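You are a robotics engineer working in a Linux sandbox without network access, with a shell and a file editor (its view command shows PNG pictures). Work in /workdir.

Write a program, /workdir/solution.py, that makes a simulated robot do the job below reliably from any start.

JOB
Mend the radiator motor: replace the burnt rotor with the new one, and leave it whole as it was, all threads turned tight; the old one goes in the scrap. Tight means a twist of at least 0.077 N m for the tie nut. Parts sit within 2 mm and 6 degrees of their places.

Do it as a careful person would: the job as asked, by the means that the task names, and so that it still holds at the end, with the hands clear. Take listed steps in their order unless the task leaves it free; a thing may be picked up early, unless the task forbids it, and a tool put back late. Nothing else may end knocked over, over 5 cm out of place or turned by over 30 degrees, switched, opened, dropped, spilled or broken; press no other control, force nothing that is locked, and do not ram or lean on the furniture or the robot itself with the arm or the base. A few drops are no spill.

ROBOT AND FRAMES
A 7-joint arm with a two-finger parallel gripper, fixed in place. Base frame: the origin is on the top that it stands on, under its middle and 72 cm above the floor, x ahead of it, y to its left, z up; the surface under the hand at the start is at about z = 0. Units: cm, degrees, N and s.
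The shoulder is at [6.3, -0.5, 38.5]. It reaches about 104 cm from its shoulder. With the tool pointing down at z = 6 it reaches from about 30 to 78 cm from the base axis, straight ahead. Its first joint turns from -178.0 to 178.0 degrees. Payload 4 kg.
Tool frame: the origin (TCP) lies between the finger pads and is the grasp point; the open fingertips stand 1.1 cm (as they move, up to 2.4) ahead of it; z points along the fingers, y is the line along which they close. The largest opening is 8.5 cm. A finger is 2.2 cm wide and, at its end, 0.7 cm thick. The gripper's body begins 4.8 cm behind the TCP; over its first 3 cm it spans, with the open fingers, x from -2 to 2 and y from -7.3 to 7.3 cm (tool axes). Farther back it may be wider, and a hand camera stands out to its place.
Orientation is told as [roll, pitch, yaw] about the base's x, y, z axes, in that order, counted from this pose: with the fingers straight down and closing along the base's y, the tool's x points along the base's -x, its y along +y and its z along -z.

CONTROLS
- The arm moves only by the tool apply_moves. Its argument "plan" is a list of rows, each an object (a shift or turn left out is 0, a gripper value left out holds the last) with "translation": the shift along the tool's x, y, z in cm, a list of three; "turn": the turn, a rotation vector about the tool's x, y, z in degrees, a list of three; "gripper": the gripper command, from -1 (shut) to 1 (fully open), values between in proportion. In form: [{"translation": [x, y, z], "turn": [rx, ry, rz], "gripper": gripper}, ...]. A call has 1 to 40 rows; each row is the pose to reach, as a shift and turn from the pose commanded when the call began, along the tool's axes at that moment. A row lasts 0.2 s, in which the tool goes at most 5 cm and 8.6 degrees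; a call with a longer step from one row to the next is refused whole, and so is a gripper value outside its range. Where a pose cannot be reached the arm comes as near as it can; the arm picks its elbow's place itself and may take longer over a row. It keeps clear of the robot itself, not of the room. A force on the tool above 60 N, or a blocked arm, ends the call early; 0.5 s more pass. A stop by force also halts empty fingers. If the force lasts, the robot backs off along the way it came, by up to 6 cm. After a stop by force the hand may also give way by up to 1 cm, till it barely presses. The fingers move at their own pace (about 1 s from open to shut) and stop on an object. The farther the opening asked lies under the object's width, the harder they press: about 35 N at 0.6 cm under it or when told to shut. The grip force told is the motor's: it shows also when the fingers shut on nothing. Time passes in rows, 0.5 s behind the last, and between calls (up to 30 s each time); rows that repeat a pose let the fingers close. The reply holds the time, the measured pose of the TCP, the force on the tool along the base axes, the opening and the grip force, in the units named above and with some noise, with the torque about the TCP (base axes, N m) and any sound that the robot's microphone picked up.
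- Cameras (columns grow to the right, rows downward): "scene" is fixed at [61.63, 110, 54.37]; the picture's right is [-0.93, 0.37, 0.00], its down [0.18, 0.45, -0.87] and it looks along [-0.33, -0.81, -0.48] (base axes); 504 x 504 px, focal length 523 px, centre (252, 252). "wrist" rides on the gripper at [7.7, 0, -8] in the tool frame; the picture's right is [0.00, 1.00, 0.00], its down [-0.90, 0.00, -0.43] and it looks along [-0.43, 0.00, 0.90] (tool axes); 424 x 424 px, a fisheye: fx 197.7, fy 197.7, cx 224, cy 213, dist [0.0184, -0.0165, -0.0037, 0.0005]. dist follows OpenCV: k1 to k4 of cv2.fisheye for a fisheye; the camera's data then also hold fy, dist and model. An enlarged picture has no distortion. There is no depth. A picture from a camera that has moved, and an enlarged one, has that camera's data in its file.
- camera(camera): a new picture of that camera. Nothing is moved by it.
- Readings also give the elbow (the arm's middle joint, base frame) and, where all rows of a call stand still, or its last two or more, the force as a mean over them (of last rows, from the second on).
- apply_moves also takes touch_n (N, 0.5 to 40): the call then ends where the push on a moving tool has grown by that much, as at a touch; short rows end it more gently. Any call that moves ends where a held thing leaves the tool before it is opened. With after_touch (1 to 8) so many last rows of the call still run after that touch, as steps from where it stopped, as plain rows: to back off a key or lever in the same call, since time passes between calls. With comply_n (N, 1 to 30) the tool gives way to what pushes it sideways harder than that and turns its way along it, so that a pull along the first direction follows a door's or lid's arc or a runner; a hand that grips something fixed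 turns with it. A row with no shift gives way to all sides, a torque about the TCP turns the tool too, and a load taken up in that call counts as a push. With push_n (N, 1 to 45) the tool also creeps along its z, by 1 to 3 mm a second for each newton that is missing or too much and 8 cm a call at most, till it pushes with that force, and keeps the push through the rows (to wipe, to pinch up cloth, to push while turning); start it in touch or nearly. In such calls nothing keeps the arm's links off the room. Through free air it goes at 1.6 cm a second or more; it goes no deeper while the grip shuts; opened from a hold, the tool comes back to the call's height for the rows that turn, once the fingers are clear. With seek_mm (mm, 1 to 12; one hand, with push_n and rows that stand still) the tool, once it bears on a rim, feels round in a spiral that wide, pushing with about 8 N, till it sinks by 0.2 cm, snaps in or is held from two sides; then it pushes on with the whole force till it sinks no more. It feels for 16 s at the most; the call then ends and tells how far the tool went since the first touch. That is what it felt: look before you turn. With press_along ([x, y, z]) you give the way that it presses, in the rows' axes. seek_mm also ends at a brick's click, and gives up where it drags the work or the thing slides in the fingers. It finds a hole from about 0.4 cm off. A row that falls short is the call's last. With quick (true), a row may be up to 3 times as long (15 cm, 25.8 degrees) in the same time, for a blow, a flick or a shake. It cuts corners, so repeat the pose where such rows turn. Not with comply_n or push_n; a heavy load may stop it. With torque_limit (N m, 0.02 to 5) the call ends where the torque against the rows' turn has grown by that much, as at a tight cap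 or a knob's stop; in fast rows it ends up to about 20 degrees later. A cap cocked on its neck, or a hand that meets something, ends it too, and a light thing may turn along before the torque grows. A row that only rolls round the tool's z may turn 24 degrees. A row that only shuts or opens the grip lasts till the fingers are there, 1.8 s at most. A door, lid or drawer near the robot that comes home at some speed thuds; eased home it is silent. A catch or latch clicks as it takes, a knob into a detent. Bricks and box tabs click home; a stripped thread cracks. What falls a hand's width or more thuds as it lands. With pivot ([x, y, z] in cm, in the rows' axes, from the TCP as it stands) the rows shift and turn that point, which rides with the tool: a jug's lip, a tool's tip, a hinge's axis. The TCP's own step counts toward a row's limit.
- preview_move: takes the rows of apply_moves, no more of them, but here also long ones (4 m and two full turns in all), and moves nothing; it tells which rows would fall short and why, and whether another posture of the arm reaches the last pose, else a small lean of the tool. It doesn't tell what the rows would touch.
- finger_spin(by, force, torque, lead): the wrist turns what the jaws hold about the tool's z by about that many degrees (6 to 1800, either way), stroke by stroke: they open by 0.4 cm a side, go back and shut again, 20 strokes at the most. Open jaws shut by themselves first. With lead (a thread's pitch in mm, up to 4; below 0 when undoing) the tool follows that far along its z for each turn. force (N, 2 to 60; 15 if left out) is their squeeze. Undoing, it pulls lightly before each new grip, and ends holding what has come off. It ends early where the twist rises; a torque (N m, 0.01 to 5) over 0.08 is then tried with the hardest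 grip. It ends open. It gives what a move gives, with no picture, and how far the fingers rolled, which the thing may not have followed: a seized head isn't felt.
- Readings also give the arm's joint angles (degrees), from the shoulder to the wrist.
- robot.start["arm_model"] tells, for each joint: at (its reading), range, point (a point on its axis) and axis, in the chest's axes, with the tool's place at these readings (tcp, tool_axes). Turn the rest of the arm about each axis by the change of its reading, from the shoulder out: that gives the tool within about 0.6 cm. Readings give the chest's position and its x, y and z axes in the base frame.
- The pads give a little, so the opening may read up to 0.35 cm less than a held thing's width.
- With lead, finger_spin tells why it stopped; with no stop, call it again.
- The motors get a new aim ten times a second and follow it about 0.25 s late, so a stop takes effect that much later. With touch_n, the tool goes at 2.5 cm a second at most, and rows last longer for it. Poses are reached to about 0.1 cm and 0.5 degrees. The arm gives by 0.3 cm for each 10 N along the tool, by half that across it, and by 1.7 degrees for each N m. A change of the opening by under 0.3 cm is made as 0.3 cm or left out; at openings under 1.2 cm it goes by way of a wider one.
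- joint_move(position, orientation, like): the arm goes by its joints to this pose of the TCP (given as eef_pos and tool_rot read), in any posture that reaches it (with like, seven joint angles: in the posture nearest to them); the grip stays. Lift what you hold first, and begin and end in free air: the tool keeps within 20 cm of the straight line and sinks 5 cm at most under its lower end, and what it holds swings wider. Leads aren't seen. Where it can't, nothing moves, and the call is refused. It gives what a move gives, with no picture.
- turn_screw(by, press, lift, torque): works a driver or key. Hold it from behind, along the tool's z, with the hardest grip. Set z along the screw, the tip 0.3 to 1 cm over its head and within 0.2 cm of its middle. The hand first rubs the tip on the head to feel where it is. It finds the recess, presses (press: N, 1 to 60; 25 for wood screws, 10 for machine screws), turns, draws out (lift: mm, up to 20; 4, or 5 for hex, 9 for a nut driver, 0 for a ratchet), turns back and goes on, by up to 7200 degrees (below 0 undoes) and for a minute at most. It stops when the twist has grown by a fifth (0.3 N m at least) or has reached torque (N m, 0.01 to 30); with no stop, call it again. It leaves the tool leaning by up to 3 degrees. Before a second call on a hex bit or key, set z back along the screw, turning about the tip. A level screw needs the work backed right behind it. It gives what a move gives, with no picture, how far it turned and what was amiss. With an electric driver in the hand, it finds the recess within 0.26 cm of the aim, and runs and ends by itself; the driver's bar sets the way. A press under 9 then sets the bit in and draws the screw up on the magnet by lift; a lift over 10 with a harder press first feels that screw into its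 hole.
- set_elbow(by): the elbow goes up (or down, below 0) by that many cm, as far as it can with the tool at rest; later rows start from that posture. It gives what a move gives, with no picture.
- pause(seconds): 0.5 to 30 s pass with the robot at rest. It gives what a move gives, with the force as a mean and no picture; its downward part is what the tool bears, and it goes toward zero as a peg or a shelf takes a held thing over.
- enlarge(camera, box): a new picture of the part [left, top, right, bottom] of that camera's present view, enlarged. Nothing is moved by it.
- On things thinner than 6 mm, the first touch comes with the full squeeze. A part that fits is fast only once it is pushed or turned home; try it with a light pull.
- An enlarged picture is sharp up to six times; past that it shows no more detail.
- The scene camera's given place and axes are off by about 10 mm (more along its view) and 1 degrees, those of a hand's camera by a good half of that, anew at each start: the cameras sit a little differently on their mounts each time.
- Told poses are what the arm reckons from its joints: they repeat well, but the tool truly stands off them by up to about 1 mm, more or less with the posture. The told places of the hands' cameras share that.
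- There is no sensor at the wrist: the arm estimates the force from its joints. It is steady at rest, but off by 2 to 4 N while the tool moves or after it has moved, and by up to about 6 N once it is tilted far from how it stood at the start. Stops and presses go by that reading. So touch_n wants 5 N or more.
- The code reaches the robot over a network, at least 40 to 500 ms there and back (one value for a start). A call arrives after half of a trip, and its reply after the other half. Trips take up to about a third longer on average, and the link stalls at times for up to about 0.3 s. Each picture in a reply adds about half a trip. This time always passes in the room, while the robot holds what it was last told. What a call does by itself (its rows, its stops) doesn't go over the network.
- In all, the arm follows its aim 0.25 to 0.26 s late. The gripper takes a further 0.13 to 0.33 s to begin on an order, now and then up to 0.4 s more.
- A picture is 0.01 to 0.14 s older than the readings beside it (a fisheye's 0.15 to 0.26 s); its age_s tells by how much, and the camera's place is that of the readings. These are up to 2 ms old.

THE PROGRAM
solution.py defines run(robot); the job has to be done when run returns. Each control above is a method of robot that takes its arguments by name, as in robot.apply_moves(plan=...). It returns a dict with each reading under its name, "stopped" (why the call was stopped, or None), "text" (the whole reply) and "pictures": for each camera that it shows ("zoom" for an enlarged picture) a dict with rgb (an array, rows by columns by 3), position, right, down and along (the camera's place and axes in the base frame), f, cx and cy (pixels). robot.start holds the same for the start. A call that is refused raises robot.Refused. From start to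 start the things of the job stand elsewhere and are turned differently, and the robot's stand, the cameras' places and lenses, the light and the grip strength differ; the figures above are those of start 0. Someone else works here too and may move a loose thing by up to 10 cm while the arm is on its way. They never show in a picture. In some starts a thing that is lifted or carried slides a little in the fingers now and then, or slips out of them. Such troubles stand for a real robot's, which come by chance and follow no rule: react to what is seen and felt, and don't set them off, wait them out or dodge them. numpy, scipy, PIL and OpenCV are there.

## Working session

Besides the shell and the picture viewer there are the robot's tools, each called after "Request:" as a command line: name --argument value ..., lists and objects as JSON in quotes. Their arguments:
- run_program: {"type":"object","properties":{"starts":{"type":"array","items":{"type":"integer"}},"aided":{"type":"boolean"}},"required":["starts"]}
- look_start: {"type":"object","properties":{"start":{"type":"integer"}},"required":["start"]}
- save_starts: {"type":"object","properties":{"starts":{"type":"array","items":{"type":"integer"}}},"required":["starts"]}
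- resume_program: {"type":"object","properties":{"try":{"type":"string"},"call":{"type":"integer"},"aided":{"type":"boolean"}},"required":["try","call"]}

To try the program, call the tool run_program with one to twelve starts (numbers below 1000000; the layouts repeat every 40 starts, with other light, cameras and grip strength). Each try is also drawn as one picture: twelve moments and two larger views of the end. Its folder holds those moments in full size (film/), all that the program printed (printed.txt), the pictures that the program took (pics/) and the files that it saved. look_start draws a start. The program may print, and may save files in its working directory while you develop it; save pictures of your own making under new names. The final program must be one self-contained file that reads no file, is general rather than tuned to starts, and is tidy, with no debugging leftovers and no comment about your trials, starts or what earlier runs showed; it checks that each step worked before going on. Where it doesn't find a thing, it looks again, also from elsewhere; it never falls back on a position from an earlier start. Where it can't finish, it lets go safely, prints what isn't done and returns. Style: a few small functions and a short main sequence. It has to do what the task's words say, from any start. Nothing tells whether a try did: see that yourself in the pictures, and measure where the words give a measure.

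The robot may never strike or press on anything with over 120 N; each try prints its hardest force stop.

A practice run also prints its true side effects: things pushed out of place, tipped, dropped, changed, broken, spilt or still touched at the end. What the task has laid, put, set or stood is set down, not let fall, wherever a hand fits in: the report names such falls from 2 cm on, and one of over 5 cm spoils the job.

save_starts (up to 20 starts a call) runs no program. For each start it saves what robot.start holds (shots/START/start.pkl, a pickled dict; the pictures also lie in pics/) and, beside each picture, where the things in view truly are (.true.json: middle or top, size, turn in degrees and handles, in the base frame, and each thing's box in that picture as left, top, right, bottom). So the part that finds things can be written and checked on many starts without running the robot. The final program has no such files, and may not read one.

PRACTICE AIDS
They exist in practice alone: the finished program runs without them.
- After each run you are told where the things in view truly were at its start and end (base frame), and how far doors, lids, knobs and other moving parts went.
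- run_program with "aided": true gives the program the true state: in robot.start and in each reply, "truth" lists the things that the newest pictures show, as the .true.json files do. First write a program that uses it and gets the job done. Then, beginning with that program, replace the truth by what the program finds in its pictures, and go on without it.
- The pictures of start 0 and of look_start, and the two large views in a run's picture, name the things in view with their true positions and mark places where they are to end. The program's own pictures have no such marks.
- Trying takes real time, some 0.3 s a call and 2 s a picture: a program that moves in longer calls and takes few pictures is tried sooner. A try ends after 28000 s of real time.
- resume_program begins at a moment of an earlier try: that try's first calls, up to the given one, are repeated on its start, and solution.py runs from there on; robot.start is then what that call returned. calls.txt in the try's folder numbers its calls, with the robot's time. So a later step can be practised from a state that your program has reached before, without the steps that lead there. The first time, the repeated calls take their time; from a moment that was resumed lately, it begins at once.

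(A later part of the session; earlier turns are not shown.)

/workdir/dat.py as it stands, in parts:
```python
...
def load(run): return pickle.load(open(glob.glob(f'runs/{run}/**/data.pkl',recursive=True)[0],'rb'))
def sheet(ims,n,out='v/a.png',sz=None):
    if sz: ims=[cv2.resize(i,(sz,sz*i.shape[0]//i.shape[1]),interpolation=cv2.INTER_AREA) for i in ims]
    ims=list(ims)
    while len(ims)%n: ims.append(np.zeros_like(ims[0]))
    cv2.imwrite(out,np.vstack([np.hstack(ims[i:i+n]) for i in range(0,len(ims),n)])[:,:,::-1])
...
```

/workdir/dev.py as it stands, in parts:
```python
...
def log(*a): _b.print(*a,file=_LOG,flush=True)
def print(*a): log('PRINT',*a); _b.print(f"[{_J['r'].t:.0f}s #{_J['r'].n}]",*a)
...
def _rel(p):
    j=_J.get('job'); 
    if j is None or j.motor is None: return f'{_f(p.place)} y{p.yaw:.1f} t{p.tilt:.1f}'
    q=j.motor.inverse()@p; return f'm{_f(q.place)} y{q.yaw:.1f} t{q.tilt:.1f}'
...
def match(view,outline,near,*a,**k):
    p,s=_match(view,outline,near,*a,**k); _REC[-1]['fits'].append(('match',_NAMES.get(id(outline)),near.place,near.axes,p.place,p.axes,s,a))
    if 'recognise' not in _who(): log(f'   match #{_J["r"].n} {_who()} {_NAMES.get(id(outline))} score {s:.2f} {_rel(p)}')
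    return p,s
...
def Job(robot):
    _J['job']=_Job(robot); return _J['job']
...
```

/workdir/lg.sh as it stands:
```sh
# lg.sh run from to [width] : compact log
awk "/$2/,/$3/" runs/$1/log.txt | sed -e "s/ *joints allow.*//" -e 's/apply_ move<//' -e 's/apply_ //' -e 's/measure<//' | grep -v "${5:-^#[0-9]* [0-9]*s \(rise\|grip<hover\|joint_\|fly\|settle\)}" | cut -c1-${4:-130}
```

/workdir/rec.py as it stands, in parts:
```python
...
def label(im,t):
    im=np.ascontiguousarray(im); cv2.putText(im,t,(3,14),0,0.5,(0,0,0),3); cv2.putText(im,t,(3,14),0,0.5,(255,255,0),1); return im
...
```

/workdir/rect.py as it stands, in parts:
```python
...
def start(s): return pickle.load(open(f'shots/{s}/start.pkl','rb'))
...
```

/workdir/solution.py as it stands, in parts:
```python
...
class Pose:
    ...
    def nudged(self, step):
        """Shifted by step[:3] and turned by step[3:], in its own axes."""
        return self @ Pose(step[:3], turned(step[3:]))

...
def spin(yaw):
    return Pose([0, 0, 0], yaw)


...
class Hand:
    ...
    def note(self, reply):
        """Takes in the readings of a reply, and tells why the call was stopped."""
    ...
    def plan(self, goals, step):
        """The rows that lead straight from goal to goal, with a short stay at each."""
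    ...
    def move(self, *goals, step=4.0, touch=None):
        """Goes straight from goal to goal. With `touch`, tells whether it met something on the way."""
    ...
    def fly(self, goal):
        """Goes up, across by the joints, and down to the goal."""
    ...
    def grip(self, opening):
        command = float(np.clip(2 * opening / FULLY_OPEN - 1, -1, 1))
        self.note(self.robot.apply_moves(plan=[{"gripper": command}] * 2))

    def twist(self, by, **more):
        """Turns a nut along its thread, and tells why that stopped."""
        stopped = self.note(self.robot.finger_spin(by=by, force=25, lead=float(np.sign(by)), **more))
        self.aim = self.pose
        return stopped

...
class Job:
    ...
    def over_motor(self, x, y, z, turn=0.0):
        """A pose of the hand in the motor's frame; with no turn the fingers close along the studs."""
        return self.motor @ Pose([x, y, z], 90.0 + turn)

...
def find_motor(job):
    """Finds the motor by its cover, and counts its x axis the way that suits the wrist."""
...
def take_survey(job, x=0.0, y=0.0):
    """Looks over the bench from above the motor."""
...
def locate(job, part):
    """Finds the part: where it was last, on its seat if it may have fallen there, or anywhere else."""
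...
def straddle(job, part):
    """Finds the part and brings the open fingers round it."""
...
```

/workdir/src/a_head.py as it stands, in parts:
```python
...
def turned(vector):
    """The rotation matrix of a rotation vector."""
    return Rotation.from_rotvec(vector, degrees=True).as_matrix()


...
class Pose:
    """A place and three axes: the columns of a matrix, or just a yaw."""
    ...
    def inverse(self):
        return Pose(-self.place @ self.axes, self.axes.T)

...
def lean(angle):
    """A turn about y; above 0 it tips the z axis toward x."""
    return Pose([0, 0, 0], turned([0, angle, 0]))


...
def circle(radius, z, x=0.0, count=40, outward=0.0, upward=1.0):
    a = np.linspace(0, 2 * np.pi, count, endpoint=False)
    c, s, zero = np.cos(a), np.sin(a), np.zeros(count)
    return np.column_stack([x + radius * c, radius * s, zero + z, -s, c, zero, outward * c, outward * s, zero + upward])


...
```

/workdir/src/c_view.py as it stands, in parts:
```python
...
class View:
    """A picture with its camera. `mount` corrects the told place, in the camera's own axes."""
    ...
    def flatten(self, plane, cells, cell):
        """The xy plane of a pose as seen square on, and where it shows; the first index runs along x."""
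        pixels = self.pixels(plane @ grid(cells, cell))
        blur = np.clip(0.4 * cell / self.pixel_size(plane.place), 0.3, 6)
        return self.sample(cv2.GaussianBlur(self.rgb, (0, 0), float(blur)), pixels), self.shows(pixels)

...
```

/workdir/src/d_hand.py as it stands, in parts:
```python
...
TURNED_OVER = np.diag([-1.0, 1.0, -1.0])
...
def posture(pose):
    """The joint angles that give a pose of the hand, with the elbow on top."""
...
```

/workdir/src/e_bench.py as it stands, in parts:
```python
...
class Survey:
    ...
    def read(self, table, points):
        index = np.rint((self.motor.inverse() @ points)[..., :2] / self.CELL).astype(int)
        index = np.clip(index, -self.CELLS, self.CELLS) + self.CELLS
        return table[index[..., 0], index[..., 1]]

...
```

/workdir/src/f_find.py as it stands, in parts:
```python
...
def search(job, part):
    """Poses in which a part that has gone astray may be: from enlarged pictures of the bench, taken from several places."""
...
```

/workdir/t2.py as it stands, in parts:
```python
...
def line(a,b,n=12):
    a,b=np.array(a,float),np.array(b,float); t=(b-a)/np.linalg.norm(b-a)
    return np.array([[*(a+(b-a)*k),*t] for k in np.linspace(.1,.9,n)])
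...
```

View /workdir/runs/020_start2/film.png

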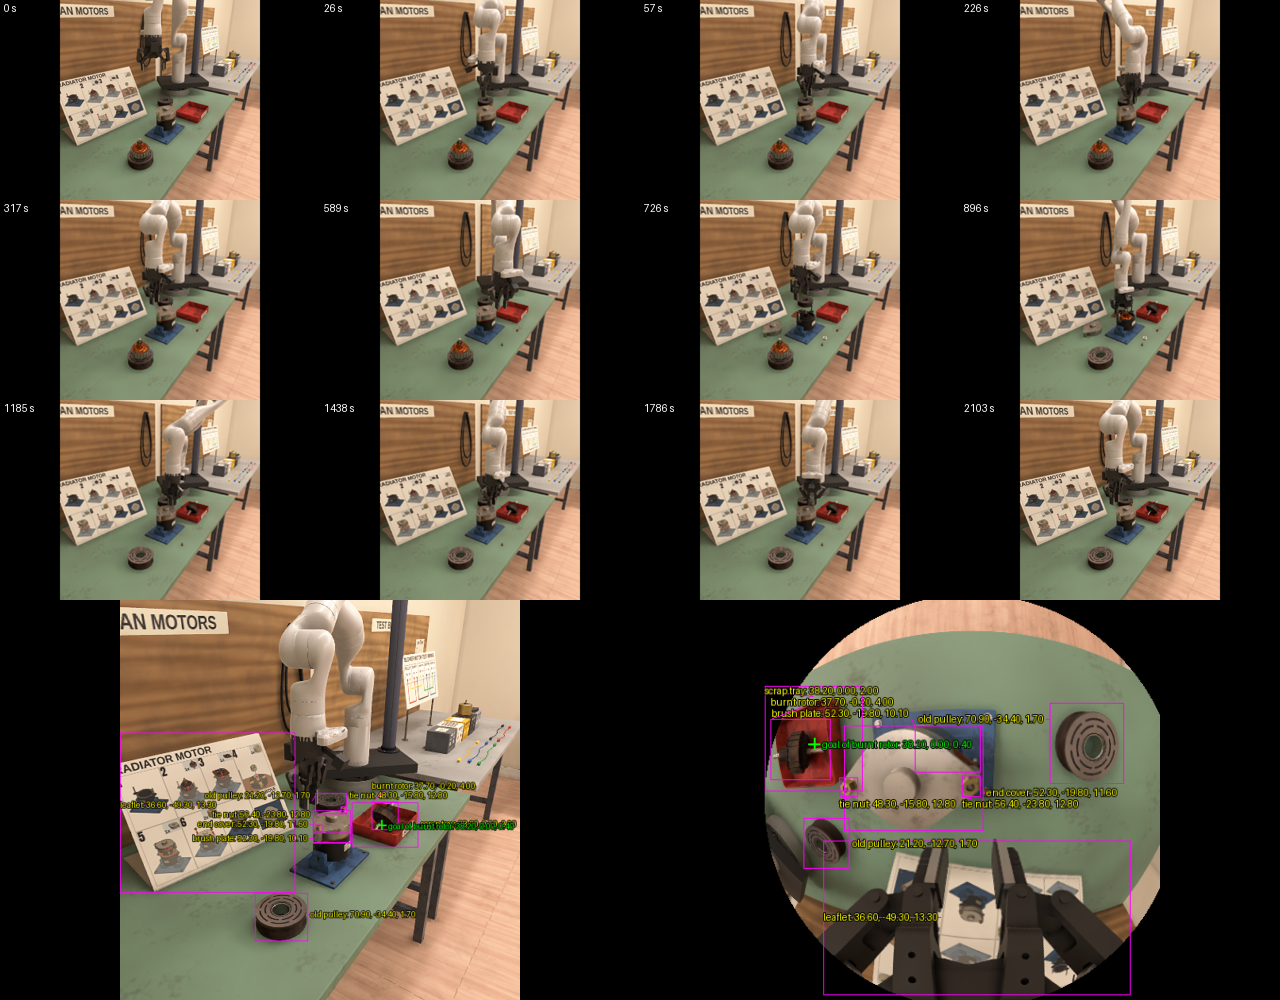

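```bash
cd /workdir && ls runs/020_start2 runs/020_start2/film; grep -n "leant" runs/*/log.txt | cut -c1-260 | head; sed -n 210,222p runs/020_start2/calls.txt | cut -c1-600; python - <<'E'
import pickle,json
d=pickle.load(open('shots/2/start.pkl','rb'))
print(d['text']); print(d['arm_model'])
E
```

```text
runs/020_start2:
calls.txt
data.pkl
film
film.png
log.txt
pics
printed.txt
solution.py

runs/020_start2/film:
00_0s.png
01_26s.png
02_57s.png
03_226s.png
04_317s.png
05_589s.png
06_726s.png
07_896s.png
08_1185s.png
09_1438s.png
10_1786s.png
11_2103s.png
runs/020_start2/log.txt:226:#216 747s apply_ move<lower<scrap m[22.51 0.12 8.44] y107.0 t53.8 F[3 1 -4] w2.69 q[-37 153] stopped in row 9: TOUCH the upper arm leant on something, up to 72 N hardest press of base, trunk or arm so far: 72 N
runs/020_start2/log.txt:227:#217 749s apply_ move<lower<scrap m[22.63 -0.02 8.47] y106.7 t53.7 F[1 -0 -5] w2.69 q[-37 152] stopped in row 5: TOUCH the upper arm leant on something, up to 50 N hardest press of base, trunk or arm so far: 72 N
runs/020_start2/log.txt:228:#218 750s apply_ move<lower<scrap m[22.46 0.18 8.00] y106.7 t53.5 F[0 -1 -4] w2.69 q[-37 152] stopped in row 4: the arm was blocked (upper arm on something outside); the commanded pose is now the measured one the upper arm leant on 
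runs/020_start2/log.txt:230:#219 752s apply_ move<rise<fly m[22.54 0.09 27.76] y106.6 t53.6 F[2 0 -8] w2.69 q[-48 136]  the upper arm leant on something, up to 24 N hardest press of base, trunk or arm so far: 73 N stops so far: 1
210 736.7 s apply_moves
211 739.4 s apply_moves
212 739.5 s enlarge
213 739.8 s preview_move
214 744.2 s apply_moves
215 744.3 s camera
216 746.9 s apply_moves
217 748.6 s apply_moves
218 749.9 s apply_moves
219 751.8 s apply_moves
220 754.2 s apply_moves
221 757.2 s joint_move
222 758.3 s apply_moves
time: 0.0
eef_pos: [48.31, -24.87, 32.05]
tool_rot: [0.0, 0.0, 0.0]
wrist_force: [0.0, 0.0, 0.0]
ft_torque: [0.0, 0.0, 0.0]
grip_width: 8.51
gripper_force: 0.1
joint angles: [-14.0, 29.8, 26.5, 85.3, -13.9, 68.2, -137.4]
elbow: [26.39, -5.68, 74.81]
chest position: [0.0, 0.0, 38.47]
chest axes: [[1.0, 0.0002, 0.0], [-0.0002, 1.0, 0.0], [0.0, 0.0, 1.0]]
{'at': [-13.95, 29.84, 26.49, 85.27, -13.86, 68.17, -137.4], 'range': [[-175.0, 175.0], [-126.0, 126.0], [-175.0, 175.0], [2.0, 145.0], [-175.0, 175.0], [-117.0, 117.0], [-175.0, 175.0]], 'point': [[6.0, 0.0, -12.83], [5.87, -0.52, 0.0], [15.88, -3.66, 18.25], [26.41, -5.69, 36.36], [41.04, -18.29, 28.46], [48.29, -24.92, 24.52], [48.3, -24.9, 7.77]], 'axis': [[0.0, 0.0, 1.0], [0.2411, 0.9705, 0.0], [-0.4829, 0.12, -0.8674], [0.5913, 0.7753, -0.2219], [-0.6836, 0.6278, 0.3722], [0.6766, 0.7364, 0.0004], [0.0, -0.0005, 1.0]], 'slides': [False, False, False, False, False, False, False], 'tcp': [48.3, -24.89, -6.43], 'tool_axes': [[-1.0, -0.0004, 0.0], [-0.0004, 1.0, 0.0005], [0.0, 0.0005, -1.0]]}
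```

```bash
cd /workdir && python - <<'E'
from PIL import Image
import glob
ims=[Image.open(f).convert('RGB') for f in ['shots/2/pics/'+x for x in sorted(__import__('os').listdir('shots/2/pics')) if 'scene' in x and x.endswith('png')][:1]+['runs/020_start2/film/07_896s.png','runs/020_start2/film/06_726s.png']]
print([i.size for i in ims])
W=sum(i.size[0] for i in ims); H=max(i.size[1] for i in ims)
o=Image.new('RGB',(W,H)); x=0
for i in ims: o.paste(i,(x,0)); x+=i.size[0]
o.save('v/a.png')
E
ls runs/020_start2/pics | head -5; ls runs/020_start2/pics | wc -l;  ls runs/020_start2/pics | grep -i scene | head
```

```text
[(504, 504), (640, 400), (640, 400)]
000_scene.json
000_scene.png
000_wrist.json
000_wrist.png
004_zoom.json
216
000_scene.json
000_scene.png
```

View /workdir/v/a.png

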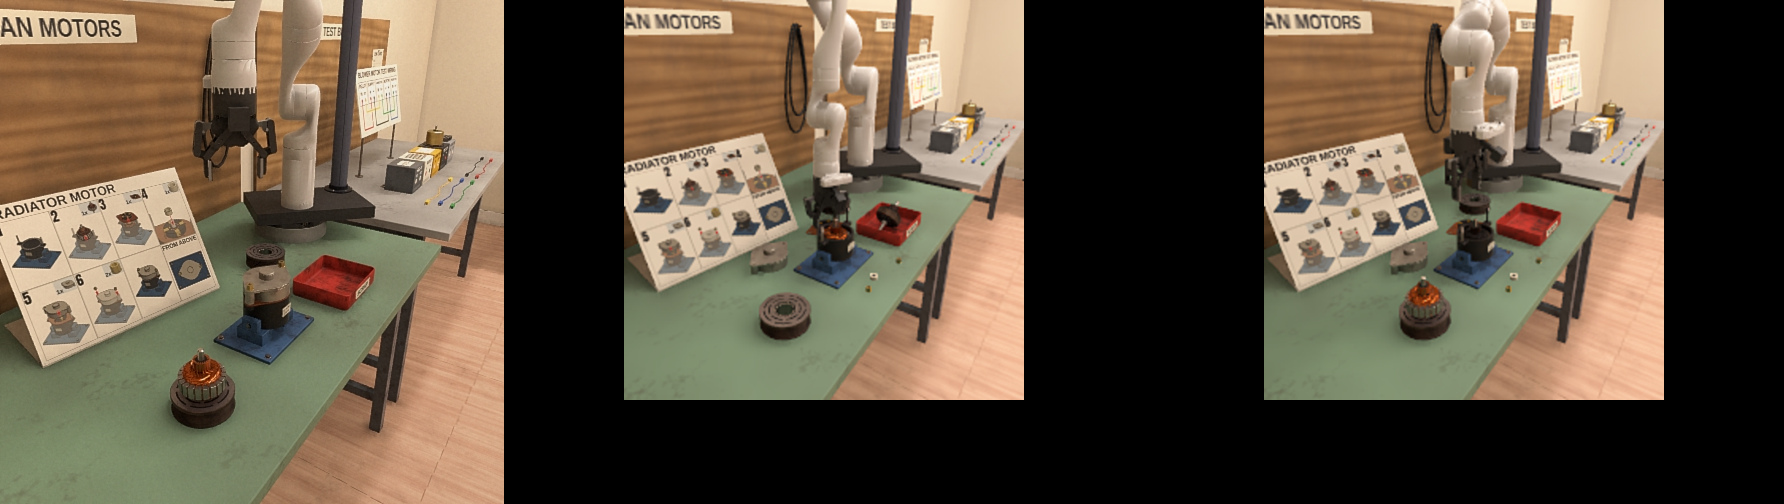

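```bash
cd /workdir && grep -l "hardest press" runs/*/log.txt runs/*/printed.txt 2>/dev/null; cat dat.py | head -30; cat > t19.py <<'E'
from rec import *
import os
ims=[]
for s in (0,1,2,3,4,5,6,7):
    d=pickle.load(open(f'shots/{s}/start.pkl','rb'))
    f=[x for x in glob.glob(f'shots/{s}/pics/*scene*.true.json')][0]
    T=json.load(open(f)); T=T if isinstance(T,list) else T.get('things',T)
    c=[t for t in T if t['name']=='end cover'][0]
    motor=Pose([*c['centre'][:2],0],c['yaw'])
    v=View(d['pictures']['scene'])
    im,sh=v.flatten(motor,140,0.5)
    im=np.clip(im,0,255).astype(np.uint8).transpose(1,0,2)[::-1].copy()
    for y in (-18,40,50,60): cv2.line(im,(0,int(140-y*2)),(20,int(140-y*2)),(255,255,0),1)
    b=motor.inverse()@[0,0,0]; cv2.circle(im,(int(140+b[0]*2),int(140-b[1]*2)),4,(255,0,0),1)
    print(s,b)
    ims.append(label(im,str(s)))
sheet(ims,4)
E
python t19.py
```

```text
runs/020_start2/log.txt
import pickle,glob,numpy as np,cv2
def load(run): return pickle.load(open(glob.glob(f'runs/{run}/**/data.pkl',recursive=True)[0],'rb'))
def sheet(ims,n,out='v/a.png',sz=None):
    if sz: ims=[cv2.resize(i,(sz,sz*i.shape[0]//i.shape[1]),interpolation=cv2.INTER_AREA) for i in ims]
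    ims=list(ims)
    while len(ims)%n: ims.append(np.zeros_like(ims[0]))
    cv2.imwrite(out,np.vstack([np.hstack(ims[i:i+n]) for i in range(0,len(ims),n)])[:,:,::-1])
S13=[1,2,3,4,5,6,7,8,9,10,14,18]
0 [-39.  28.   0.]
1 [-54.  28.   0.]
2 [50.982 22.981  0.   ]
3 [51. 23.  0.]
4 [-49.002  -7.      0.   ]
5 [-54.023  17.961   0.   ]
6 [-54.  18.   0.]
7 [-53.952   7.99    0.   ]
```

View /workdir/v/a.png

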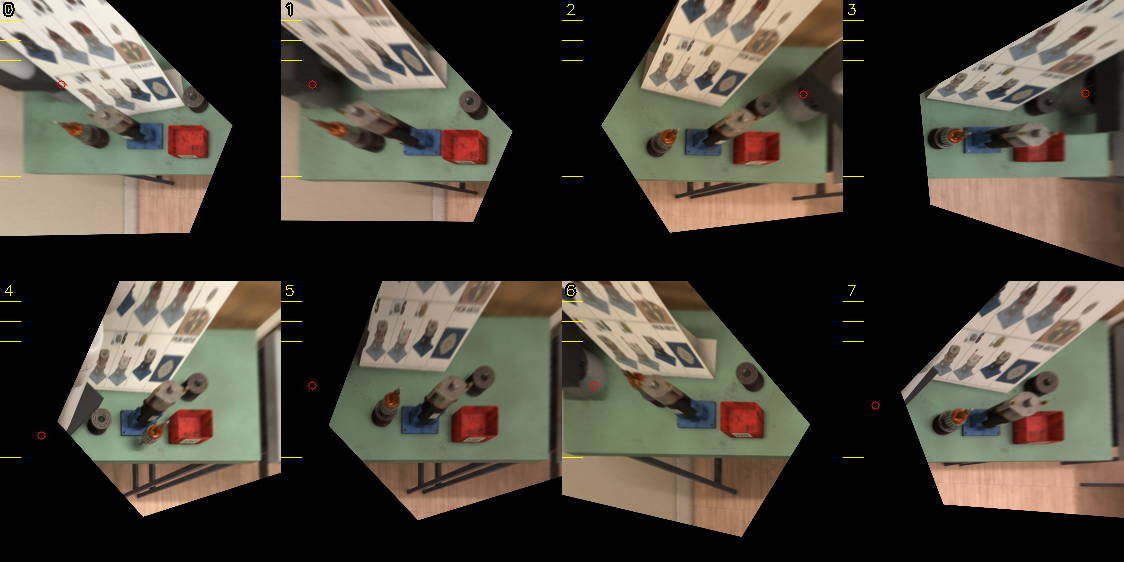

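```bash
cd /workdir && cat > t20.py <<'E'
from rec import *
import re,sys
def fk(model,q):
    R=np.eye(3); t=np.zeros(3); pts=[]
    for a,p,ax,qi in zip(model['at'],model['point'],model['axis'],q):
        p=np.array(p); pts.append(R@p+t); Q=turned(np.array(ax)*(qi-a)); t=t+R@(p-Q@p); R=R@Q
    return Pose(R@model['tcp']+t+[0,0,38.5],R@np.array(model['tool_axes']).T@TURNED_OVER),np.array(pts)+[0,0,38.5]
def solve(model,pose,q3):
    q0=posture(pose)
    def f(q):
        p,_=fk(model,np.r_[q[:2],q3,q[2:]]); return np.r_[p.place-pose.place,Rotation.from_matrix(p.axes.T@pose.axes).as_rotvec()*30]
    r=least_squares(f,np.delete(q0,2)); q=np.r_[r.x[:2],q3,r.x[2:]]
    return q,fk(model,q)[1],r.cost
if __name__=='__main__':
  for run in sys.argv[1:]:
    s=run.split('start')[1]; model=pickle.load(open(f'shots/{s}/start.pkl','rb'))['arm_model']
    L=open(f'runs/{run}/log.txt').read()
    m=re.search(r'motor \[(.*?)\] (\S+)',L); motor=Pose([float(x) for x in m[1].split()],float(m[2]))
    for l in L.split('\n'):
        g=re.match(r'#(\d+) \S+ (\S+ \S+) m\[(.*?)\] y(\S+) t(\S+) .* q\[(\S+) (\S+)\]',l)
        if g and abs(float(g[6]))>30:
            pose=motor@Pose([float(x) for x in g[3].split()],float(g[4]))
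            if float(g[5])>20: pose=pose@lean(float(g[5]))
            q,pts,c=solve(model,pose,float(g[6]))
            print(g[1],g[2],'q',q.round(),'q7',g[7],'elbow',(motor.inverse()@pts[3]).round(1),round(c,2))
E
python t20.py 020_start2 | awk 'NR%3==0' | head -40; python t20.py 020_start0 | awk 'NR%5==0' | head -20
```

```text
Traceback (most recent call last):
  File "/workdir/t20.py", line 18, in <module>
    m=re.search(r'motor \[(.*?)\] (\S+)',L); motor=Pose([float(x) for x in m[1].split()],float(m[2]))
                                                                                         ~~~~~^^^^^^
ValueError: could not convert string to float: 'y179.9'
Traceback (most recent call last):
  File "/workdir/t20.py", line 18, in <module>
    m=re.search(r'motor \[(.*?)\] (\S+)',L); motor=Pose([float(x) for x in m[1].split()],float(m[2]))
                                                                                         ~~~~~^^^^^^
ValueError: could not convert string to float: 'y-0.1'
```

```bash
cd /workdir && sh lg.sh 020_start2 "===== screw_on first" "===== screw_on sec" 260 '^#[0-9]* [0-9]*s \(rise\|grip\|joint_\|fly\|approach\|straddle\)' | sed 's/hardest press.*//' | head -70
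```

```text
===== screw_on first tie nut real 814
   RECOG first tie nut fit 0.83 m[9.22 -13.51 0.01] y179.4 t0.0 tie nut err[-0.01 0.04 0.01] dyaw0.5 ttilt0
#403 1025s pick<insert m[9.26 -13.51 3.19] y89.6 t0.1 F[-0 2 -0] w1.22 q[-0 49]  
#405 1028s carry<insert m[5.74 0.02 17.09] y90.1 t0.1 F[2 2 -0] w1.22 q[-2 64]  
   match #406 measure_in_hand<measure_in_hand<insert tie nut score 0.63 m[5.72 -0.03 14.46] y2.1 t0.2
   refine share 0.70 m[5.72 -0.02 14.43] y-0.1 t0.1 tie nut err[0.07 0.03 0.03] dyaw0.0 ttilt0
   refine share 0.70 m[5.72 -0.02 14.43] y-0.1 t0.2 tie nut err[0.07 0.03 0.03] dyaw0.0 ttilt0
   HELD first tie nut [-0.04 0.01 -2.66] moved [-0.06 -0.01 -0.03] turned [-0.3 0.1 -0.2]
#407 1030s insert<screw_on m[5.78 0.02 16.44] y90.1 t0.2 F[2 3 0] w1.22 q[-2 64]  
#408 1032s lower<insert m[5.68 -0.02 15.60] y90.1 t0.2 F[2 3 2] w1.22 q[-2 64] stopped in row 9: TOUCH 
#409 1097s finger twist<screw_on m[5.70 -0.10 15.28] y169.7 t0.4 F[1 1 -1] w1.92 q[59 -167]  
   RECOG first tie nut fit 0.90 m[5.70 -0.01 12.70] y20.0 t0.0 tie nut err[0.05 0.04 0.00] dyaw0.1 ttilt0
#419 1185s finger twist<screw_on m[5.75 -0.11 15.12] y170.1 t0.2 F[2 0 0] w1.92 q[59 -166]  
   RECOG first tie nut fit 0.90 m[5.69 0.01 12.38] y20.3 t0.0 tie nut err[0.04 0.05 -0.02] dyaw0.5 ttilt0
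#429 1225s finger twist<screw_on m[5.69 -0.08 14.97] y-7.1 t0.4 F[0 1 1] w1.95 q[28 -6] the twist at the wrist rose to the torque asked for 
   RECOG first tie nut fit 0.88 m[5.71 -0.01 12.33] y25.4 t0.0 tie nut err[0.06 0.03 0.03] dyaw0.5 ttilt0
#439 1265s finger twist<screw_on m[5.63 -0.12 15.03] y22.0 t0.6 F[0 2 -0] w1.98 q[16 14]  
   RECOG first tie nut fit 0.88 m[5.70 0.01 12.30] y23.5 t0.0 tie nut err[0.05 0.05 0.00] dyaw-0.4 ttilt0
#449 1343s finger twist<screw_on m[5.80 -0.13 14.94] y160.0 t0.4 F[2 -0 -1] w1.98 q[62 -175]  
   RECOG first tie nut fit 0.86 m[5.69 0.00 12.32] y19.7 t0.0 tie nut err[0.04 0.04 0.02] dyaw-0.1 ttilt0
#459 1400s finger twist<screw_on m[5.68 -0.09 14.89] y31.6 t0.6 F[1 2 0] w1.95 q[18 25] the twist at the wrist rose to the torque asked for 
   RECOG first tie nut fit 0.88 m[5.70 -0.02 12.29] y18.2 t0.0 tie nut err[0.05 0.02 -0.01] dyaw0.3 ttilt0
#469 1438s finger twist<screw_on m[5.70 -0.13 14.97] y72.9 t0.2 F[-0 1 -1] w1.98 q[3 51]  
   RECOG first tie nut fit 0.87 m[5.67 -0.01 12.34] y17.2 t0.0 tie nut err[0.02 0.04 0.04] dyaw0.3 ttilt0
#479 1474s finger twist<screw_on m[5.70 -0.13 14.99] y32.0 t0.1 F[1 2 -1] w1.92 q[19 26] the twist at the wrist rose to the torque asked for 
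   RECOG first tie nut fit 0.88 m[5.67 -0.02 12.31] y16.2 t0.0 tie nut err[0.03 0.02 0.01] dyaw0.3 ttilt0
#489 1511s finger twist<screw_on m[5.63 -0.13 14.92] y13.6 t0.7 F[0 2 -1] w1.98 q[18 8]  
   RECOG first tie nut fit 0.88 m[5.68 -0.02 12.32] y15.1 t0.0 tie nut err[0.03 0.02 0.02] dyaw0.2 ttilt0
PRINT screw_on: the first tie nut does not get tight
   RECOG first tie nut fit 0.88 m[5.69 -0.01 12.32] y15.1 t0.0 tie nut err[0.04 0.03 0.02] dyaw0.2 ttilt0
#509 1602s finger twist<screw_on m[5.65 -0.07 15.01] y161.7 t0.4 F[1 0 -0] w1.92 q[59 -175]  
   RECOG first tie nut fit 0.89 m[5.69 -0.01 12.30] y13.1 t0.0 tie nut err[0.04 0.03 0.00] dyaw0.2 ttilt0
#519 1696s finger twist<screw_on m[5.69 0.03 14.90] y-82.5 t0.2 F[2 2 -1] w1.95 q[38 -73]  
   RECOG first tie nut fit 0.89 m[5.68 -0.02 12.33] y11.0 t0.0 tie nut err[0.03 0.02 0.03] dyaw0.1 ttilt0
#529 1749s finger twist<screw_on m[5.69 -0.08 15.01] y22.5 t0.6 F[-0 2 -1] w1.95 q[17 15] the twist at the wrist rose to the torque asked for 
   RECOG first tie nut fit 0.89 m[5.67 -0.02 12.33] y10.0 t0.0 tie nut err[0.02 0.02 0.03] dyaw0.2 ttilt0
#539 1786s finger twist<screw_on m[5.68 -0.10 14.95] y27.3 t0.3 F[1 1 -1] w1.92 q[18 20] the twist at the wrist rose to the torque asked for 
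   RECOG first tie nut fit 0.88 m[5.69 -0.02 12.35] y9.2 t0.0 tie nut err[0.05 0.02 0.05] dyaw0.3 ttilt0
===== screw_on second tie nut real 1604
```

```bash
cd /workdir && sed -i "s/r'motor \\\\\[/r'mount .* motor \\\\[/" t20.py && grep -n "re.search" t20.py; python t20.py 020_start2 | awk 'NR%2==0' | head -40; python t20.py 020_start0 | awk 'NR%5==0' | head -20; grep "finger" runs/020_start2/log.txt | cut -c1-330 | sed 's/hardest press.*//' | sed -n '5,14p'; grep "finger" runs/020_start0/log.txt | cut -c1-330;  grep -A22 "^def screw_on" src_016/g_job.py
```

```text
18:    m=re.search(r'mount .* motor \[(.*?)\] (\S+)',L); motor=Pose([float(x) for x in m[1].split()],float(m[2]))
40 apply_ move<rise<hover q [ -57.   51.  -62.  101.   51.   61. -189.] q7 170 elbow [15.3 26.  65.5] 0.0
49 finger twist<unscrew<pick q [ -52.   51.  -52.  103.   51.   52. -189.] q7 171 elbow [14.7 23.5 65.4] 0.0
51 apply_ grip<hover<locate q [ -57.   51.  -62.  101.   51.   61. -190.] q7 170 elbow [15.3 26.  65.5] 0.0
59 apply_ move<pick<park q [ -54.   52.  -56.  103.   52.   56. -190.] q7 170 elbow [14.6 24.6 65. ] 0.0
62 apply_ move<lower<set_aside q [ -41.   85.  -74.   95.   86.   74. -189.] q7 171 elbow [ 4.9 16.5 42.7] 0.0
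64 apply_ grip<let_go<set_aside q [ -40.   86.  -73.   95.   87.   73. -189.] q7 171 elbow [ 4.9 16.3 42.4] 0.0
66 apply_ move<rise<hover q [-147.  -72.  -88.   92.  -72.   91.  -77.] q7 175 elbow [ 39.7 -21.1  50.7] 0.0
84 finger twist<unscrew<pick q [ -46.   55.  -39.   80.   38.   58. -196.] q7 164 elbow [12.4 19.7 62.7] 0.0
86 apply_ grip<hover<locate q [ -46.   52.  -41.   78.   35.   63. -195.] q7 165 elbow [13.9 20.1 64.8] 0.0
95 apply_ move<rise<hover q [ -46.   52.  -40.   78.   34.   63. -194.] q7 165 elbow [14.1 19.8 65. ] 0.0
103 finger twist<unscrew<pick q [ -45.   54.  -38.   80.   36.   58. -196.] q7 164 elbow [12.9 19.5 63.5] 0.0
113 apply_ move<rise<hover q [-28.  55. -31.  66.  27.  67. 131.] q7 132 elbow [13.9  9.4 63.1] 0.0
214 apply_ move<carry<scrap q [ -84.   69.  -39.  129.  -30.   21. -211.] q7 151 elbow [17. 44. 54.] 0.0
217 apply_ move<lower<scrap q [ -83.   73.  -37.  127.  -27.   19. -211.] q7 152 elbow [15.5 43.8 51.2] 0.0
219 apply_ move<rise<fly q [-89.  39. -48. 129. -33.  45. 134.] q7 136 elbow [28.4 37.4 71.4] 0.0
229 apply_ move<lower<scrap q [ 84.  70.  38. 131.  34.  19. 205.] q7 -152 elbow [ 71.4 -12.6  52.4] 0.0
231 apply_ move<lower<scrap q [ 84.  70.  38. 130.  34.  19. 206.] q7 -152 elbow [ 71.3 -12.6  52.4] 0.0
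233 apply_ move<lower<scrap q [ 84.  70.  38. 130.  33.  19. 206.] q7 -152 elbow [ 71.4 -12.6  52.3] 0.0
235 apply_ move<rise<fly q [  90.   37.   49.  133.   38.   44. -137.] q7 -137 elbow [64.3  0.2 72. ] 0.0
245 apply_ move<lower<scrap q [ 85.  71.  38. 130.  33.  18. 206.] q7 -153 elbow [ 71.7 -12.5  51.9] 0.0
247 apply_ move<lower<scrap q [ 85.  72.  38. 130.  31.  19. 207.] q7 -153 elbow [ 72.  -12.5  51.4] 0.0
249 apply_ move<lower<scrap q [ 85.  74.  37. 129.  32.  18. 206.] q7 -154 elbow [ 72.1 -13.   50.1] 0.0
251 apply_ grip<let_go<scrap q [ 85.  75.  37. 128.  29.  18. 207.] q7 -152 elbow [ 72.3 -13.1  49.2] 0.0
253 apply_ move<rise<fly q [  90.   51.   41.  131.   30.   37. -144.] q7 -143 elbow [69.6 -4.9 64.9] 0.0
410 apply_ move<rise<hover q [ 18.  47.  63. 104. -49.  61. 189.] q7 -171 elbow [31.5 -8.8 66.6] 0.0
419 finger twist<screw_on q [ 15.  52.  59. 106. -54.  56. 194.] q7 -166 elbow [ 29.5 -10.   64.1] 0.0
421 apply_ grip<hover<locate q [ 18.  47.  63. 104. -49.  61. 190.] q7 -170 elbow [31.6 -8.7 66.7] 0.0
431 apply_ grip<hover<locate q [  1.  36.  32. 103. -25.  48.  -9.] q7 -10 elbow [28.7  1.1 72.2] 0.0
450 apply_ move<rise<hover q [ 21.  53.  72. 104. -55.  67. 185.] q7 -175 elbow [ 32.1 -11.9  63.5] 0.0
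509 finger twist<screw_on q [ 15.  52.  59. 106. -55.  56. 185.] q7 -175 elbow [ 29.4 -10.   64. ] 0.0
511 apply_ grip<hover<locate q [ 20.  51.  69. 104. -53.  65. 185.] q7 -175 elbow [ 31.8 -10.9  64.5] 0.0
520 apply_ move<rise<hover q [  7.  39.  42. 104. -33.  51. -77.] q7 -77 elbow [29.7 -1.8 71.1] 0.0
565 finger twist<screw_on q [  0.  57.  50.  82. -46.  63. 194.] q7 -165 elbow [21.3 -6.  61.3] 0.0
567 apply_ grip<hover<locate q [  1.  53.  52.  80. -43.  67. 192.] q7 -167 elbow [22.6 -5.2 63.4] 0.0
576 apply_ move<rise<hover q [  2.  54.  54.  80. -45.  68. 193.] q7 -167 elbow [22.8 -5.8 62.9] 0.0
585 finger twist<screw_on q [ -6.  53.  36.  82. -34.  56. -95.] q7 -95 elbow [20.2 -2.  63.8] 0.0
587 apply_ grip<hover<locate q [ -5.  49.  38.  80. -32.  62. -97.] q7 -97 elbow [21.9 -1.2 66. ] 0.0
50 apply_ move<rise<hover q [  31.   55.  -62.   91.   52.   67. -196.] q7 164 elbow [-22.1  -7.8  62.9] 0.0
63 apply_ move<lower<set_aside q [  27.   84.  -69.   72.   77.   72. -187.] q7 173 elbow [-20.8 -15.5  43.5] 0.0
68 apply_ grip<hover<locate q [  26.   73.  -80.   69.   70.   87. -185.] q7 175 elbow [-22.1 -14.2  51.6] 0.0
96 apply_ move<rise<hover q [  15.   51.  -69.  111.   56.   61. -199.] q7 161 elbow [-31.7  -9.2  65.7] 0.0
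110 apply_ move<lower<set_aside q [ -12.   65.  -50.  120.   84.   44. -206.] q7 154 elbow [-47.9 -14.9  56.5] 0.0
115 apply_ grip<hover<locate q [ -24.   51.  -73.  116.   58.   61. -188.] q7 172 elbow [-52.8  -7.   65.6] 0.0
424 finger twist<screw_on q [ 88.  48.  40.  96. -38.  51. 188.] q7 -172 elbow [-7.4 20.2 66.3] 0.0
476 apply_ grip<hover<locate q [ 97.  41.  62. 114. -46.  54. 189.] q7 -173 elbow [-10.9  24.8  69.7] 0.0
#94 488s finger twist<unscrew<pick m[-5.69 -0.08 15.59] y-150.2 t0.7 F[0 2 -1] w1.92 q[-38 163]  fingers rolled: -840.0 strokes: 6
#103 558s finger twist<unscrew<pick m[-5.67 -0.04 16.37] y-151.1 t0.2 F[3 2 -3] w1.22 q[-38 164] it has come off its thread and is still held fingers rolled: -660.0 strokes: 5
#409 1097s finger twist<screw_on m[5.70 -0.10 15.28] y169.7 t0.4 F[1 1 -1] w1.92 q[59 -167]  
#419 1185s finger twist<screw_on m[5.75 -0.11 15.12] y170.1 t0.2 F[2 0 0] w1.92 q[59 -166]  
#429 1225s finger twist<screw_on m[5.69 -0.08 14.97] y-7.1 t0.4 F[0 1 1] w1.95 q[28 -6] the twist at the wrist rose to the torque asked for 
#439 1265s finger twist<screw_on m[5.63 -0.12 15.03] y22.0 t0.6 F[0 2 -0] w1.98 q[16 14]  
#449 1343s finger twist<screw_on m[5.80 -0.13 14.94] y160.0 t0.4 F[2 -0 -1] w1.98 q[62 -175]  
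#459 1400s finger twist<screw_on m[5.68 -0.09 14.89] y31.6 t0.6 F[1 2 0] w1.95 q[18 25] the twist at the wrist rose to the torque asked for 
#469 1438s finger twist<screw_on m[5.70 -0.13 14.97] y72.9 t0.2 F[-0 1 -1] w1.98 q[3 51]  
#479 1474s finger twist<screw_on m[5.70 -0.13 14.99] y32.0 t0.1 F[1 2 -1] w1.92 q[19 26] the twist at the wrist rose to the torque asked for 
#39 132s finger twist<unscrew<pick m[5.73 0.09 15.32] y-0.2 t0.5 F[-1 1 -0] w1.94 q[-59 161]  fingers rolled: -990.0 strokes: 6
#49 230s finger twist<unscrew<pick m[5.79 0.07 15.51] y-0.9 t0.5 F[-0 -1 -2] w1.94 q[-60 161]  fingers rolled: -960.0 strokes: 6
#59 261s finger twist<unscrew<pick m[5.69 0.03 16.22] y-1.7 t0.2 F[-2 -0 -1] w1.22 q[-59 162] it has come off its thread and is still held fingers rolled: -240.0 strokes: 2
#85 370s finger twist<unscrew<pick m[-5.62 0.09 15.20] y10.5 t0.1 F[0 -0 -0] w1.94 q[-66 166]  fingers rolled: -820.0 strokes: 5
#95 453s finger twist<unscrew<pick m[-5.58 0.08 15.56] y0.3 t0.3 F[0 -1 -1] w1.94 q[-64 157]  fingers rolled: -830.0 strokes: 5
#105 519s finger twist<unscrew<pick m[-5.58 0.15 16.20] y10.0 t0.3 F[-0 -0 -1] w1.22 q[-68 166] it has come off its thread and is still held fingers rolled: -670.0 strokes: 4
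#414 994s finger twist<screw_on m[5.82 -0.02 15.47] y-50.1 t0.7 F[-1 -0 -2] w1.94 q[41 -171]  fingers rolled: 860.0 strokes: 6
#424 1070s finger twist<screw_on m[5.78 0.02 15.20] y-50.2 t0.6 F[-0 -0 -1] w1.94 q[40 -172]  fingers rolled: 840.0 strokes: 6
#434 1137s finger twist<screw_on m[5.78 0.01 14.97] y112.2 t0.4 F[-0 0 -1] w1.94 q[-6 -46] the twist at the wrist rose to the torque asked for fingers rolled: 493.0 strokes: 6
#448 1167s finger twist<screw_on m[5.78 0.03 14.93] y107.1 t0.2 F[-1 -0 -2] w1.94 q[0 -46] the twist at the wrist rose to the torque asked for fingers rolled: 2.0 strokes: 2
#474 1266s finger twist<screw_on m[-5.62 0.10 15.39] y-70.2 t1.1 F[-1 1 -1] w1.94 q[50 -172]  fingers rolled: 880.0 strokes: 6
#484 1345s finger twist<screw_on m[-5.62 0.01 15.17] y-70.5 t0.5 F[-0 1 -1] w1.94 q[47 -172]  fingers rolled: 900.0 strokes: 6
#494 1404s finger twist<screw_on m[-5.65 0.10 15.08] y119.6 t0.8 F[0 0 -2] w1.94 q[-4 -29] the twist at the wrist rose to the torque asked for fingers rolled: 398.0 strokes: 5
#504 1426s finger twist<screw_on m[-5.61 0.05 15.03] y110.8 t0.1 F[-1 0 -1] w1.94 q[-1 -36] the twist at the wrist rose to the torque asked for fingers rolled: 2.0 strokes: 2grep: src_016/g_job.py: No such file or directory
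```

```bash
cd /workdir && grep "finger" runs/020_start2/log.txt | sed -e 's/hardest press.*so far: 1//' -e 's/finger twist<//' | cut -c1-230 | sed -n '7,30p'; ls src_016; grep -h -A26 "^def screw_on" src_016/*.py;  grep -h -A8 "def twist" src_016/*.py; grep -h "finger.*screw_on" runs/01[3-8]*/log.txt | sed -e 's/.*screw_on//' -e 's/the twist at the wrist rose to the torque asked for/TWIST/' | cut -c1-170 | awk '/TWIST|hard/' | head -50
```

```text
#409 1097s screw_on m[5.70 -0.10 15.28] y169.7 t0.4 F[1 1 -1] w1.92 q[59 -167]   fingers rolled: 1000.0 strokes: 6
#419 1185s screw_on m[5.75 -0.11 15.12] y170.1 t0.2 F[2 0 0] w1.92 q[59 -166]   fingers rolled: 1020.0 strokes: 6
#429 1225s screw_on m[5.69 -0.08 14.97] y-7.1 t0.4 F[0 1 1] w1.95 q[28 -6] the twist at the wrist rose to the torque asked for  fingers rolled: 168.0 strokes: 3
#439 1265s screw_on m[5.63 -0.12 15.03] y22.0 t0.6 F[0 2 -0] w1.98 q[16 14]   fingers rolled: 90.0 strokes: 4
#449 1343s screw_on m[5.80 -0.13 14.94] y160.0 t0.4 F[2 -0 -1] w1.98 q[62 -175]   fingers rolled: 660.0 strokes: 8
#459 1400s screw_on m[5.68 -0.09 14.89] y31.6 t0.6 F[1 2 0] w1.95 q[18 25] the twist at the wrist rose to the torque asked for  fingers rolled: 113.0 strokes: 6
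#469 1438s screw_on m[5.70 -0.13 14.97] y72.9 t0.2 F[-0 1 -1] w1.98 q[3 51]   fingers rolled: 90.0 strokes: 4
#479 1474s screw_on m[5.70 -0.13 14.99] y32.0 t0.1 F[1 2 -1] w1.92 q[19 26] the twist at the wrist rose to the torque asked for  fingers rolled: 57.0 strokes: 4
#489 1511s screw_on m[5.63 -0.13 14.92] y13.6 t0.7 F[0 2 -1] w1.98 q[18 8]   fingers rolled: 90.0 strokes: 4
#509 1602s screw_on m[5.65 -0.07 15.01] y161.7 t0.4 F[1 0 -0] w1.92 q[59 -175]   fingers rolled: 650.0 strokes: 8
#519 1696s screw_on m[5.69 0.03 14.90] y-82.5 t0.2 F[2 2 -1] w1.95 q[38 -73]   fingers rolled: 593.0 strokes: 9
#529 1749s screw_on m[5.69 -0.08 15.01] y22.5 t0.6 F[-0 2 -1] w1.95 q[17 15] the twist at the wrist rose to the torque asked for  fingers rolled: 113.0 strokes: 6
#539 1786s screw_on m[5.68 -0.10 14.95] y27.3 t0.3 F[1 1 -1] w1.92 q[18 20] the twist at the wrist rose to the torque asked for  fingers rolled: 61.0 strokes: 4
#565 1890s screw_on m[-5.75 -0.08 15.52] y-179.7 t1.1 F[1 2 -1] w1.92 q[50 -165]   fingers rolled: 990.0 strokes: 6
#575 1977s screw_on m[-5.73 -0.11 15.11] y-179.3 t0.6 F[1 -0 -1] w1.92 q[52 -165]   fingers rolled: 960.0 strokes: 6
#585 2046s screw_on m[-5.69 -0.03 15.02] y-100.7 t0.4 F[0 2 -0] w1.98 q[36 -95] the twist at the wrist rose to the torque asked for  fingers rolled: 561.0 strokes: 5
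#599 2093s screw_on m[-5.69 -0.09 14.93] y31.5 t0.1 F[2 1 -0] w1.92 q[17 24] the twist at the wrist rose to the torque asked for  fingers rolled: 60.0 strokes: 4
a_head.py
b_parts.py
c_view.py
d_hand.py
e_bench.py
f_job.py
def screw_on(job, nut):
    """Puts a nut on its stud and turns it down till it is tight."""
    if not job.in_motor(nut) or nut.held:
        take_survey(job)
        pick(job, nut)
        insert(job, nut)
        nut.pose, nut.held, job.hand.part = job.hand.pose @ nut.held, None, None
    else:
        straddle(job, nut)
    for _ in range(7):
        stopped = spin_nut(job, 1800, torque=TIGHT)
        nut.pose = nut.pose.at_height(job.hand.pose.z - nut.grip)
        straddle(job, nut)
        if "twist" in stopped or "too hard" in stopped:
            spin_nut(job, 90, torque=TIGHT)
            return
    raise Trouble(f"the {nut.name} does not get tight")


# ---------------------------------------------------------------- the job

def attempt(job, step, *arguments):
    for tries_left in (3, 2, 1, 0):
        try:
            return step(job, *arguments)
        except (Trouble, job.robot.Refused) as trouble:
            print(f"{step.__name__}: {trouble}")
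 m[5.74 0.08 15.01] y110.9 t0.1 F[0 -0 -1] w1.94 q[-5 -47] TWIST fingers rolled: 493.0 strokes: 6
 m[5.77 0.02 14.98] y105.2 t0.2 F[-1 -0 -1] w1.94 q[1 -47] TWIST fingers rolled: 2.0 strokes: 2
 m[5.81 0.04 14.95] y112.0 t0.5 F[0 0 -1] w1.93 q[-5 -42] TWIST fingers rolled: 493.0 strokes: 6
 m[5.78 0.10 14.99] y109.7 t0.2 F[0 2 0] w1.96 q[-7 -46] TWIST fingers rolled: 2.0 strokes: 2
 m[-5.59 0.07 15.09] y118.1 t0.0 F[-0 1 -0] w1.93 q[-1 -28] TWIST fingers rolled: 399.0 strokes: 5
 m[-5.60 0.02 15.04] y113.5 t0.2 F[-1 0 0] w1.93 q[1 -30] TWIST fingers rolled: 2.0 strokes: 2
 m[5.65 0.10 14.93] y112.0 t0.5 F[-0 0 -1] w1.92 q[-4 -47] TWIST fingers rolled: 493.0 strokes: 6
 m[5.69 -0.02 15.01] y107.6 t0.1 F[-0 1 1] w1.92 q[-6 -53] TWIST fingers rolled: 2.0 strokes: 2
 m[-5.76 0.10 15.00] y-1.2 t0.1 F[0 0 0] w1.92 q[25 -127] TWIST fingers rolled: 442.0 strokes: 5
 m[-5.70 -0.02 14.97] y112.9 t0.0 F[0 2 1] w1.92 q[0 -36] TWIST fingers rolled: 2.0 strokes: 2
 m[5.71 -0.01 15.00] y113.2 t0.0 F[1 1 -1] w1.92 q[-5 -46] TWIST fingers rolled: 493.0 strokes: 6
 m[5.74 -0.03 14.97] y108.5 t0.1 F[1 0 -0] w1.92 q[-6 -52] TWIST fingers rolled: 2.0 strokes: 2
 m[5.68 0.06 15.05] y173.6 t0.4 F[0 -0 0] w1.95 q[42 -164] TWIST fingers rolled: 460.0 strokes: 4
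 m[-5.74 0.06 15.05] y-10.6 t0.0 F[-1 0 -0] w1.93 q[23 -5] TWIST fingers rolled: 143.0 strokes: 3
 m[5.67 -0.08 15.12] y171.9 t0.4 F[-1 -0 1] w1.92 q[-11 -12] TWIST fingers rolled: 519.0 strokes: 6
 m[5.65 -0.09 15.01] y109.4 t0.1 F[-1 1 0] w1.92 q[-0 -67] TWIST fingers rolled: 61.0 strokes: 4
 m[-5.72 -0.10 15.09] y117.4 t0.0 F[-2 -1 0] w1.92 q[4 -54] TWIST fingers rolled: 545.0 strokes: 6
 m[-5.74 -0.06 15.00] y112.3 t0.2 F[-2 -1 -1] w1.95 q[1 -61] TWIST fingers rolled: 2.0 strokes: 2
 m[5.55 0.07 15.15] y171.8 t0.2 F[0 -0 0] w1.94 q[-12 -12] TWIST fingers rolled: 519.0 strokes: 6
 m[5.63 -0.05 15.03] y109.9 t0.3 F[1 -1 0] w1.98 q[-3 -68] TWIST fingers rolled: 2.0 strokes: 2
 m[-5.82 0.09 15.02] y116.2 t0.4 F[3 -1 1] w1.94 q[6 -53] TWIST fingers rolled: 493.0 strokes: 6
 m[-5.74 -0.05 14.96] y113.2 t0.1 F[2 1 0] w1.98 q[1 -60] TWIST fingers rolled: 2.0 strokes: 2
```

```bash
cd /workdir && cat > x1.py <<'E'

def _run(robot):
    job=Job(robot); hand=job.hand
    find_motor(job)
    hand.fly(job.over_motor(0,0,26))
    goal=job.motor@Pose([22.8,-0.1,22],105)@lean(55)
    r=robot.preview_move(plan=hand.plan([goal],4.0)); print({k:v for k,v in r.items()})
    mid=hand.aim
    way=hand.aim.inverse()@goal; rv=Rotation.from_matrix(way.axes).as_rotvec(degrees=True)
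    for k in (1,2,3):
        hand.move(mid.nudged(np.r_[way.place,rv]*k/3)); print('moved',robot.last['joint angles'],job.motor.inverse()@robot.last['elbow'])
        hand.note(robot.set_elbow(by=30)); print('elbow',robot.last['joint angles'],job.motor.inverse()@robot.last['elbow'],_rel(hand.pose),robot.last['text'][-120:])
    print(posture(goal))
    nut=job.parts[0]
    def probe(sign,n):
        straddle(job,nut); hand.grip(0); out=[]
        for k in range(n):
            hand.move(hand.aim@spin(sign*1.0)); r=robot.pause(seconds=0.5); out.append(r['ft_torque'][2])
        print('probe',sign,r['gripper_force'],out)
        hand.grip(2.8); locate(job,nut); print('yaw',_rel(nut.pose))
    take_survey(job)
    for torque in (0.1,0.14):
        straddle(job,nut); print(hand.twist(-120),robot.last['text'][-60:])
        straddle(job,nut); print(torque,hand.twist(400,torque=torque),robot.last['text'][-60:])
        straddle(job,nut); print('yaw',_rel(nut.pose)); print(torque,hand.twist(60,torque=torque),robot.last['text'][-60:])
        locate(job,nut); print('yaw',_rel(nut.pose))
        probe(1,14)
E
cat src/[a-z]_*.py dev.py x1.py > solution.py; python -c "import solution"
```

```text
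(no output)
```

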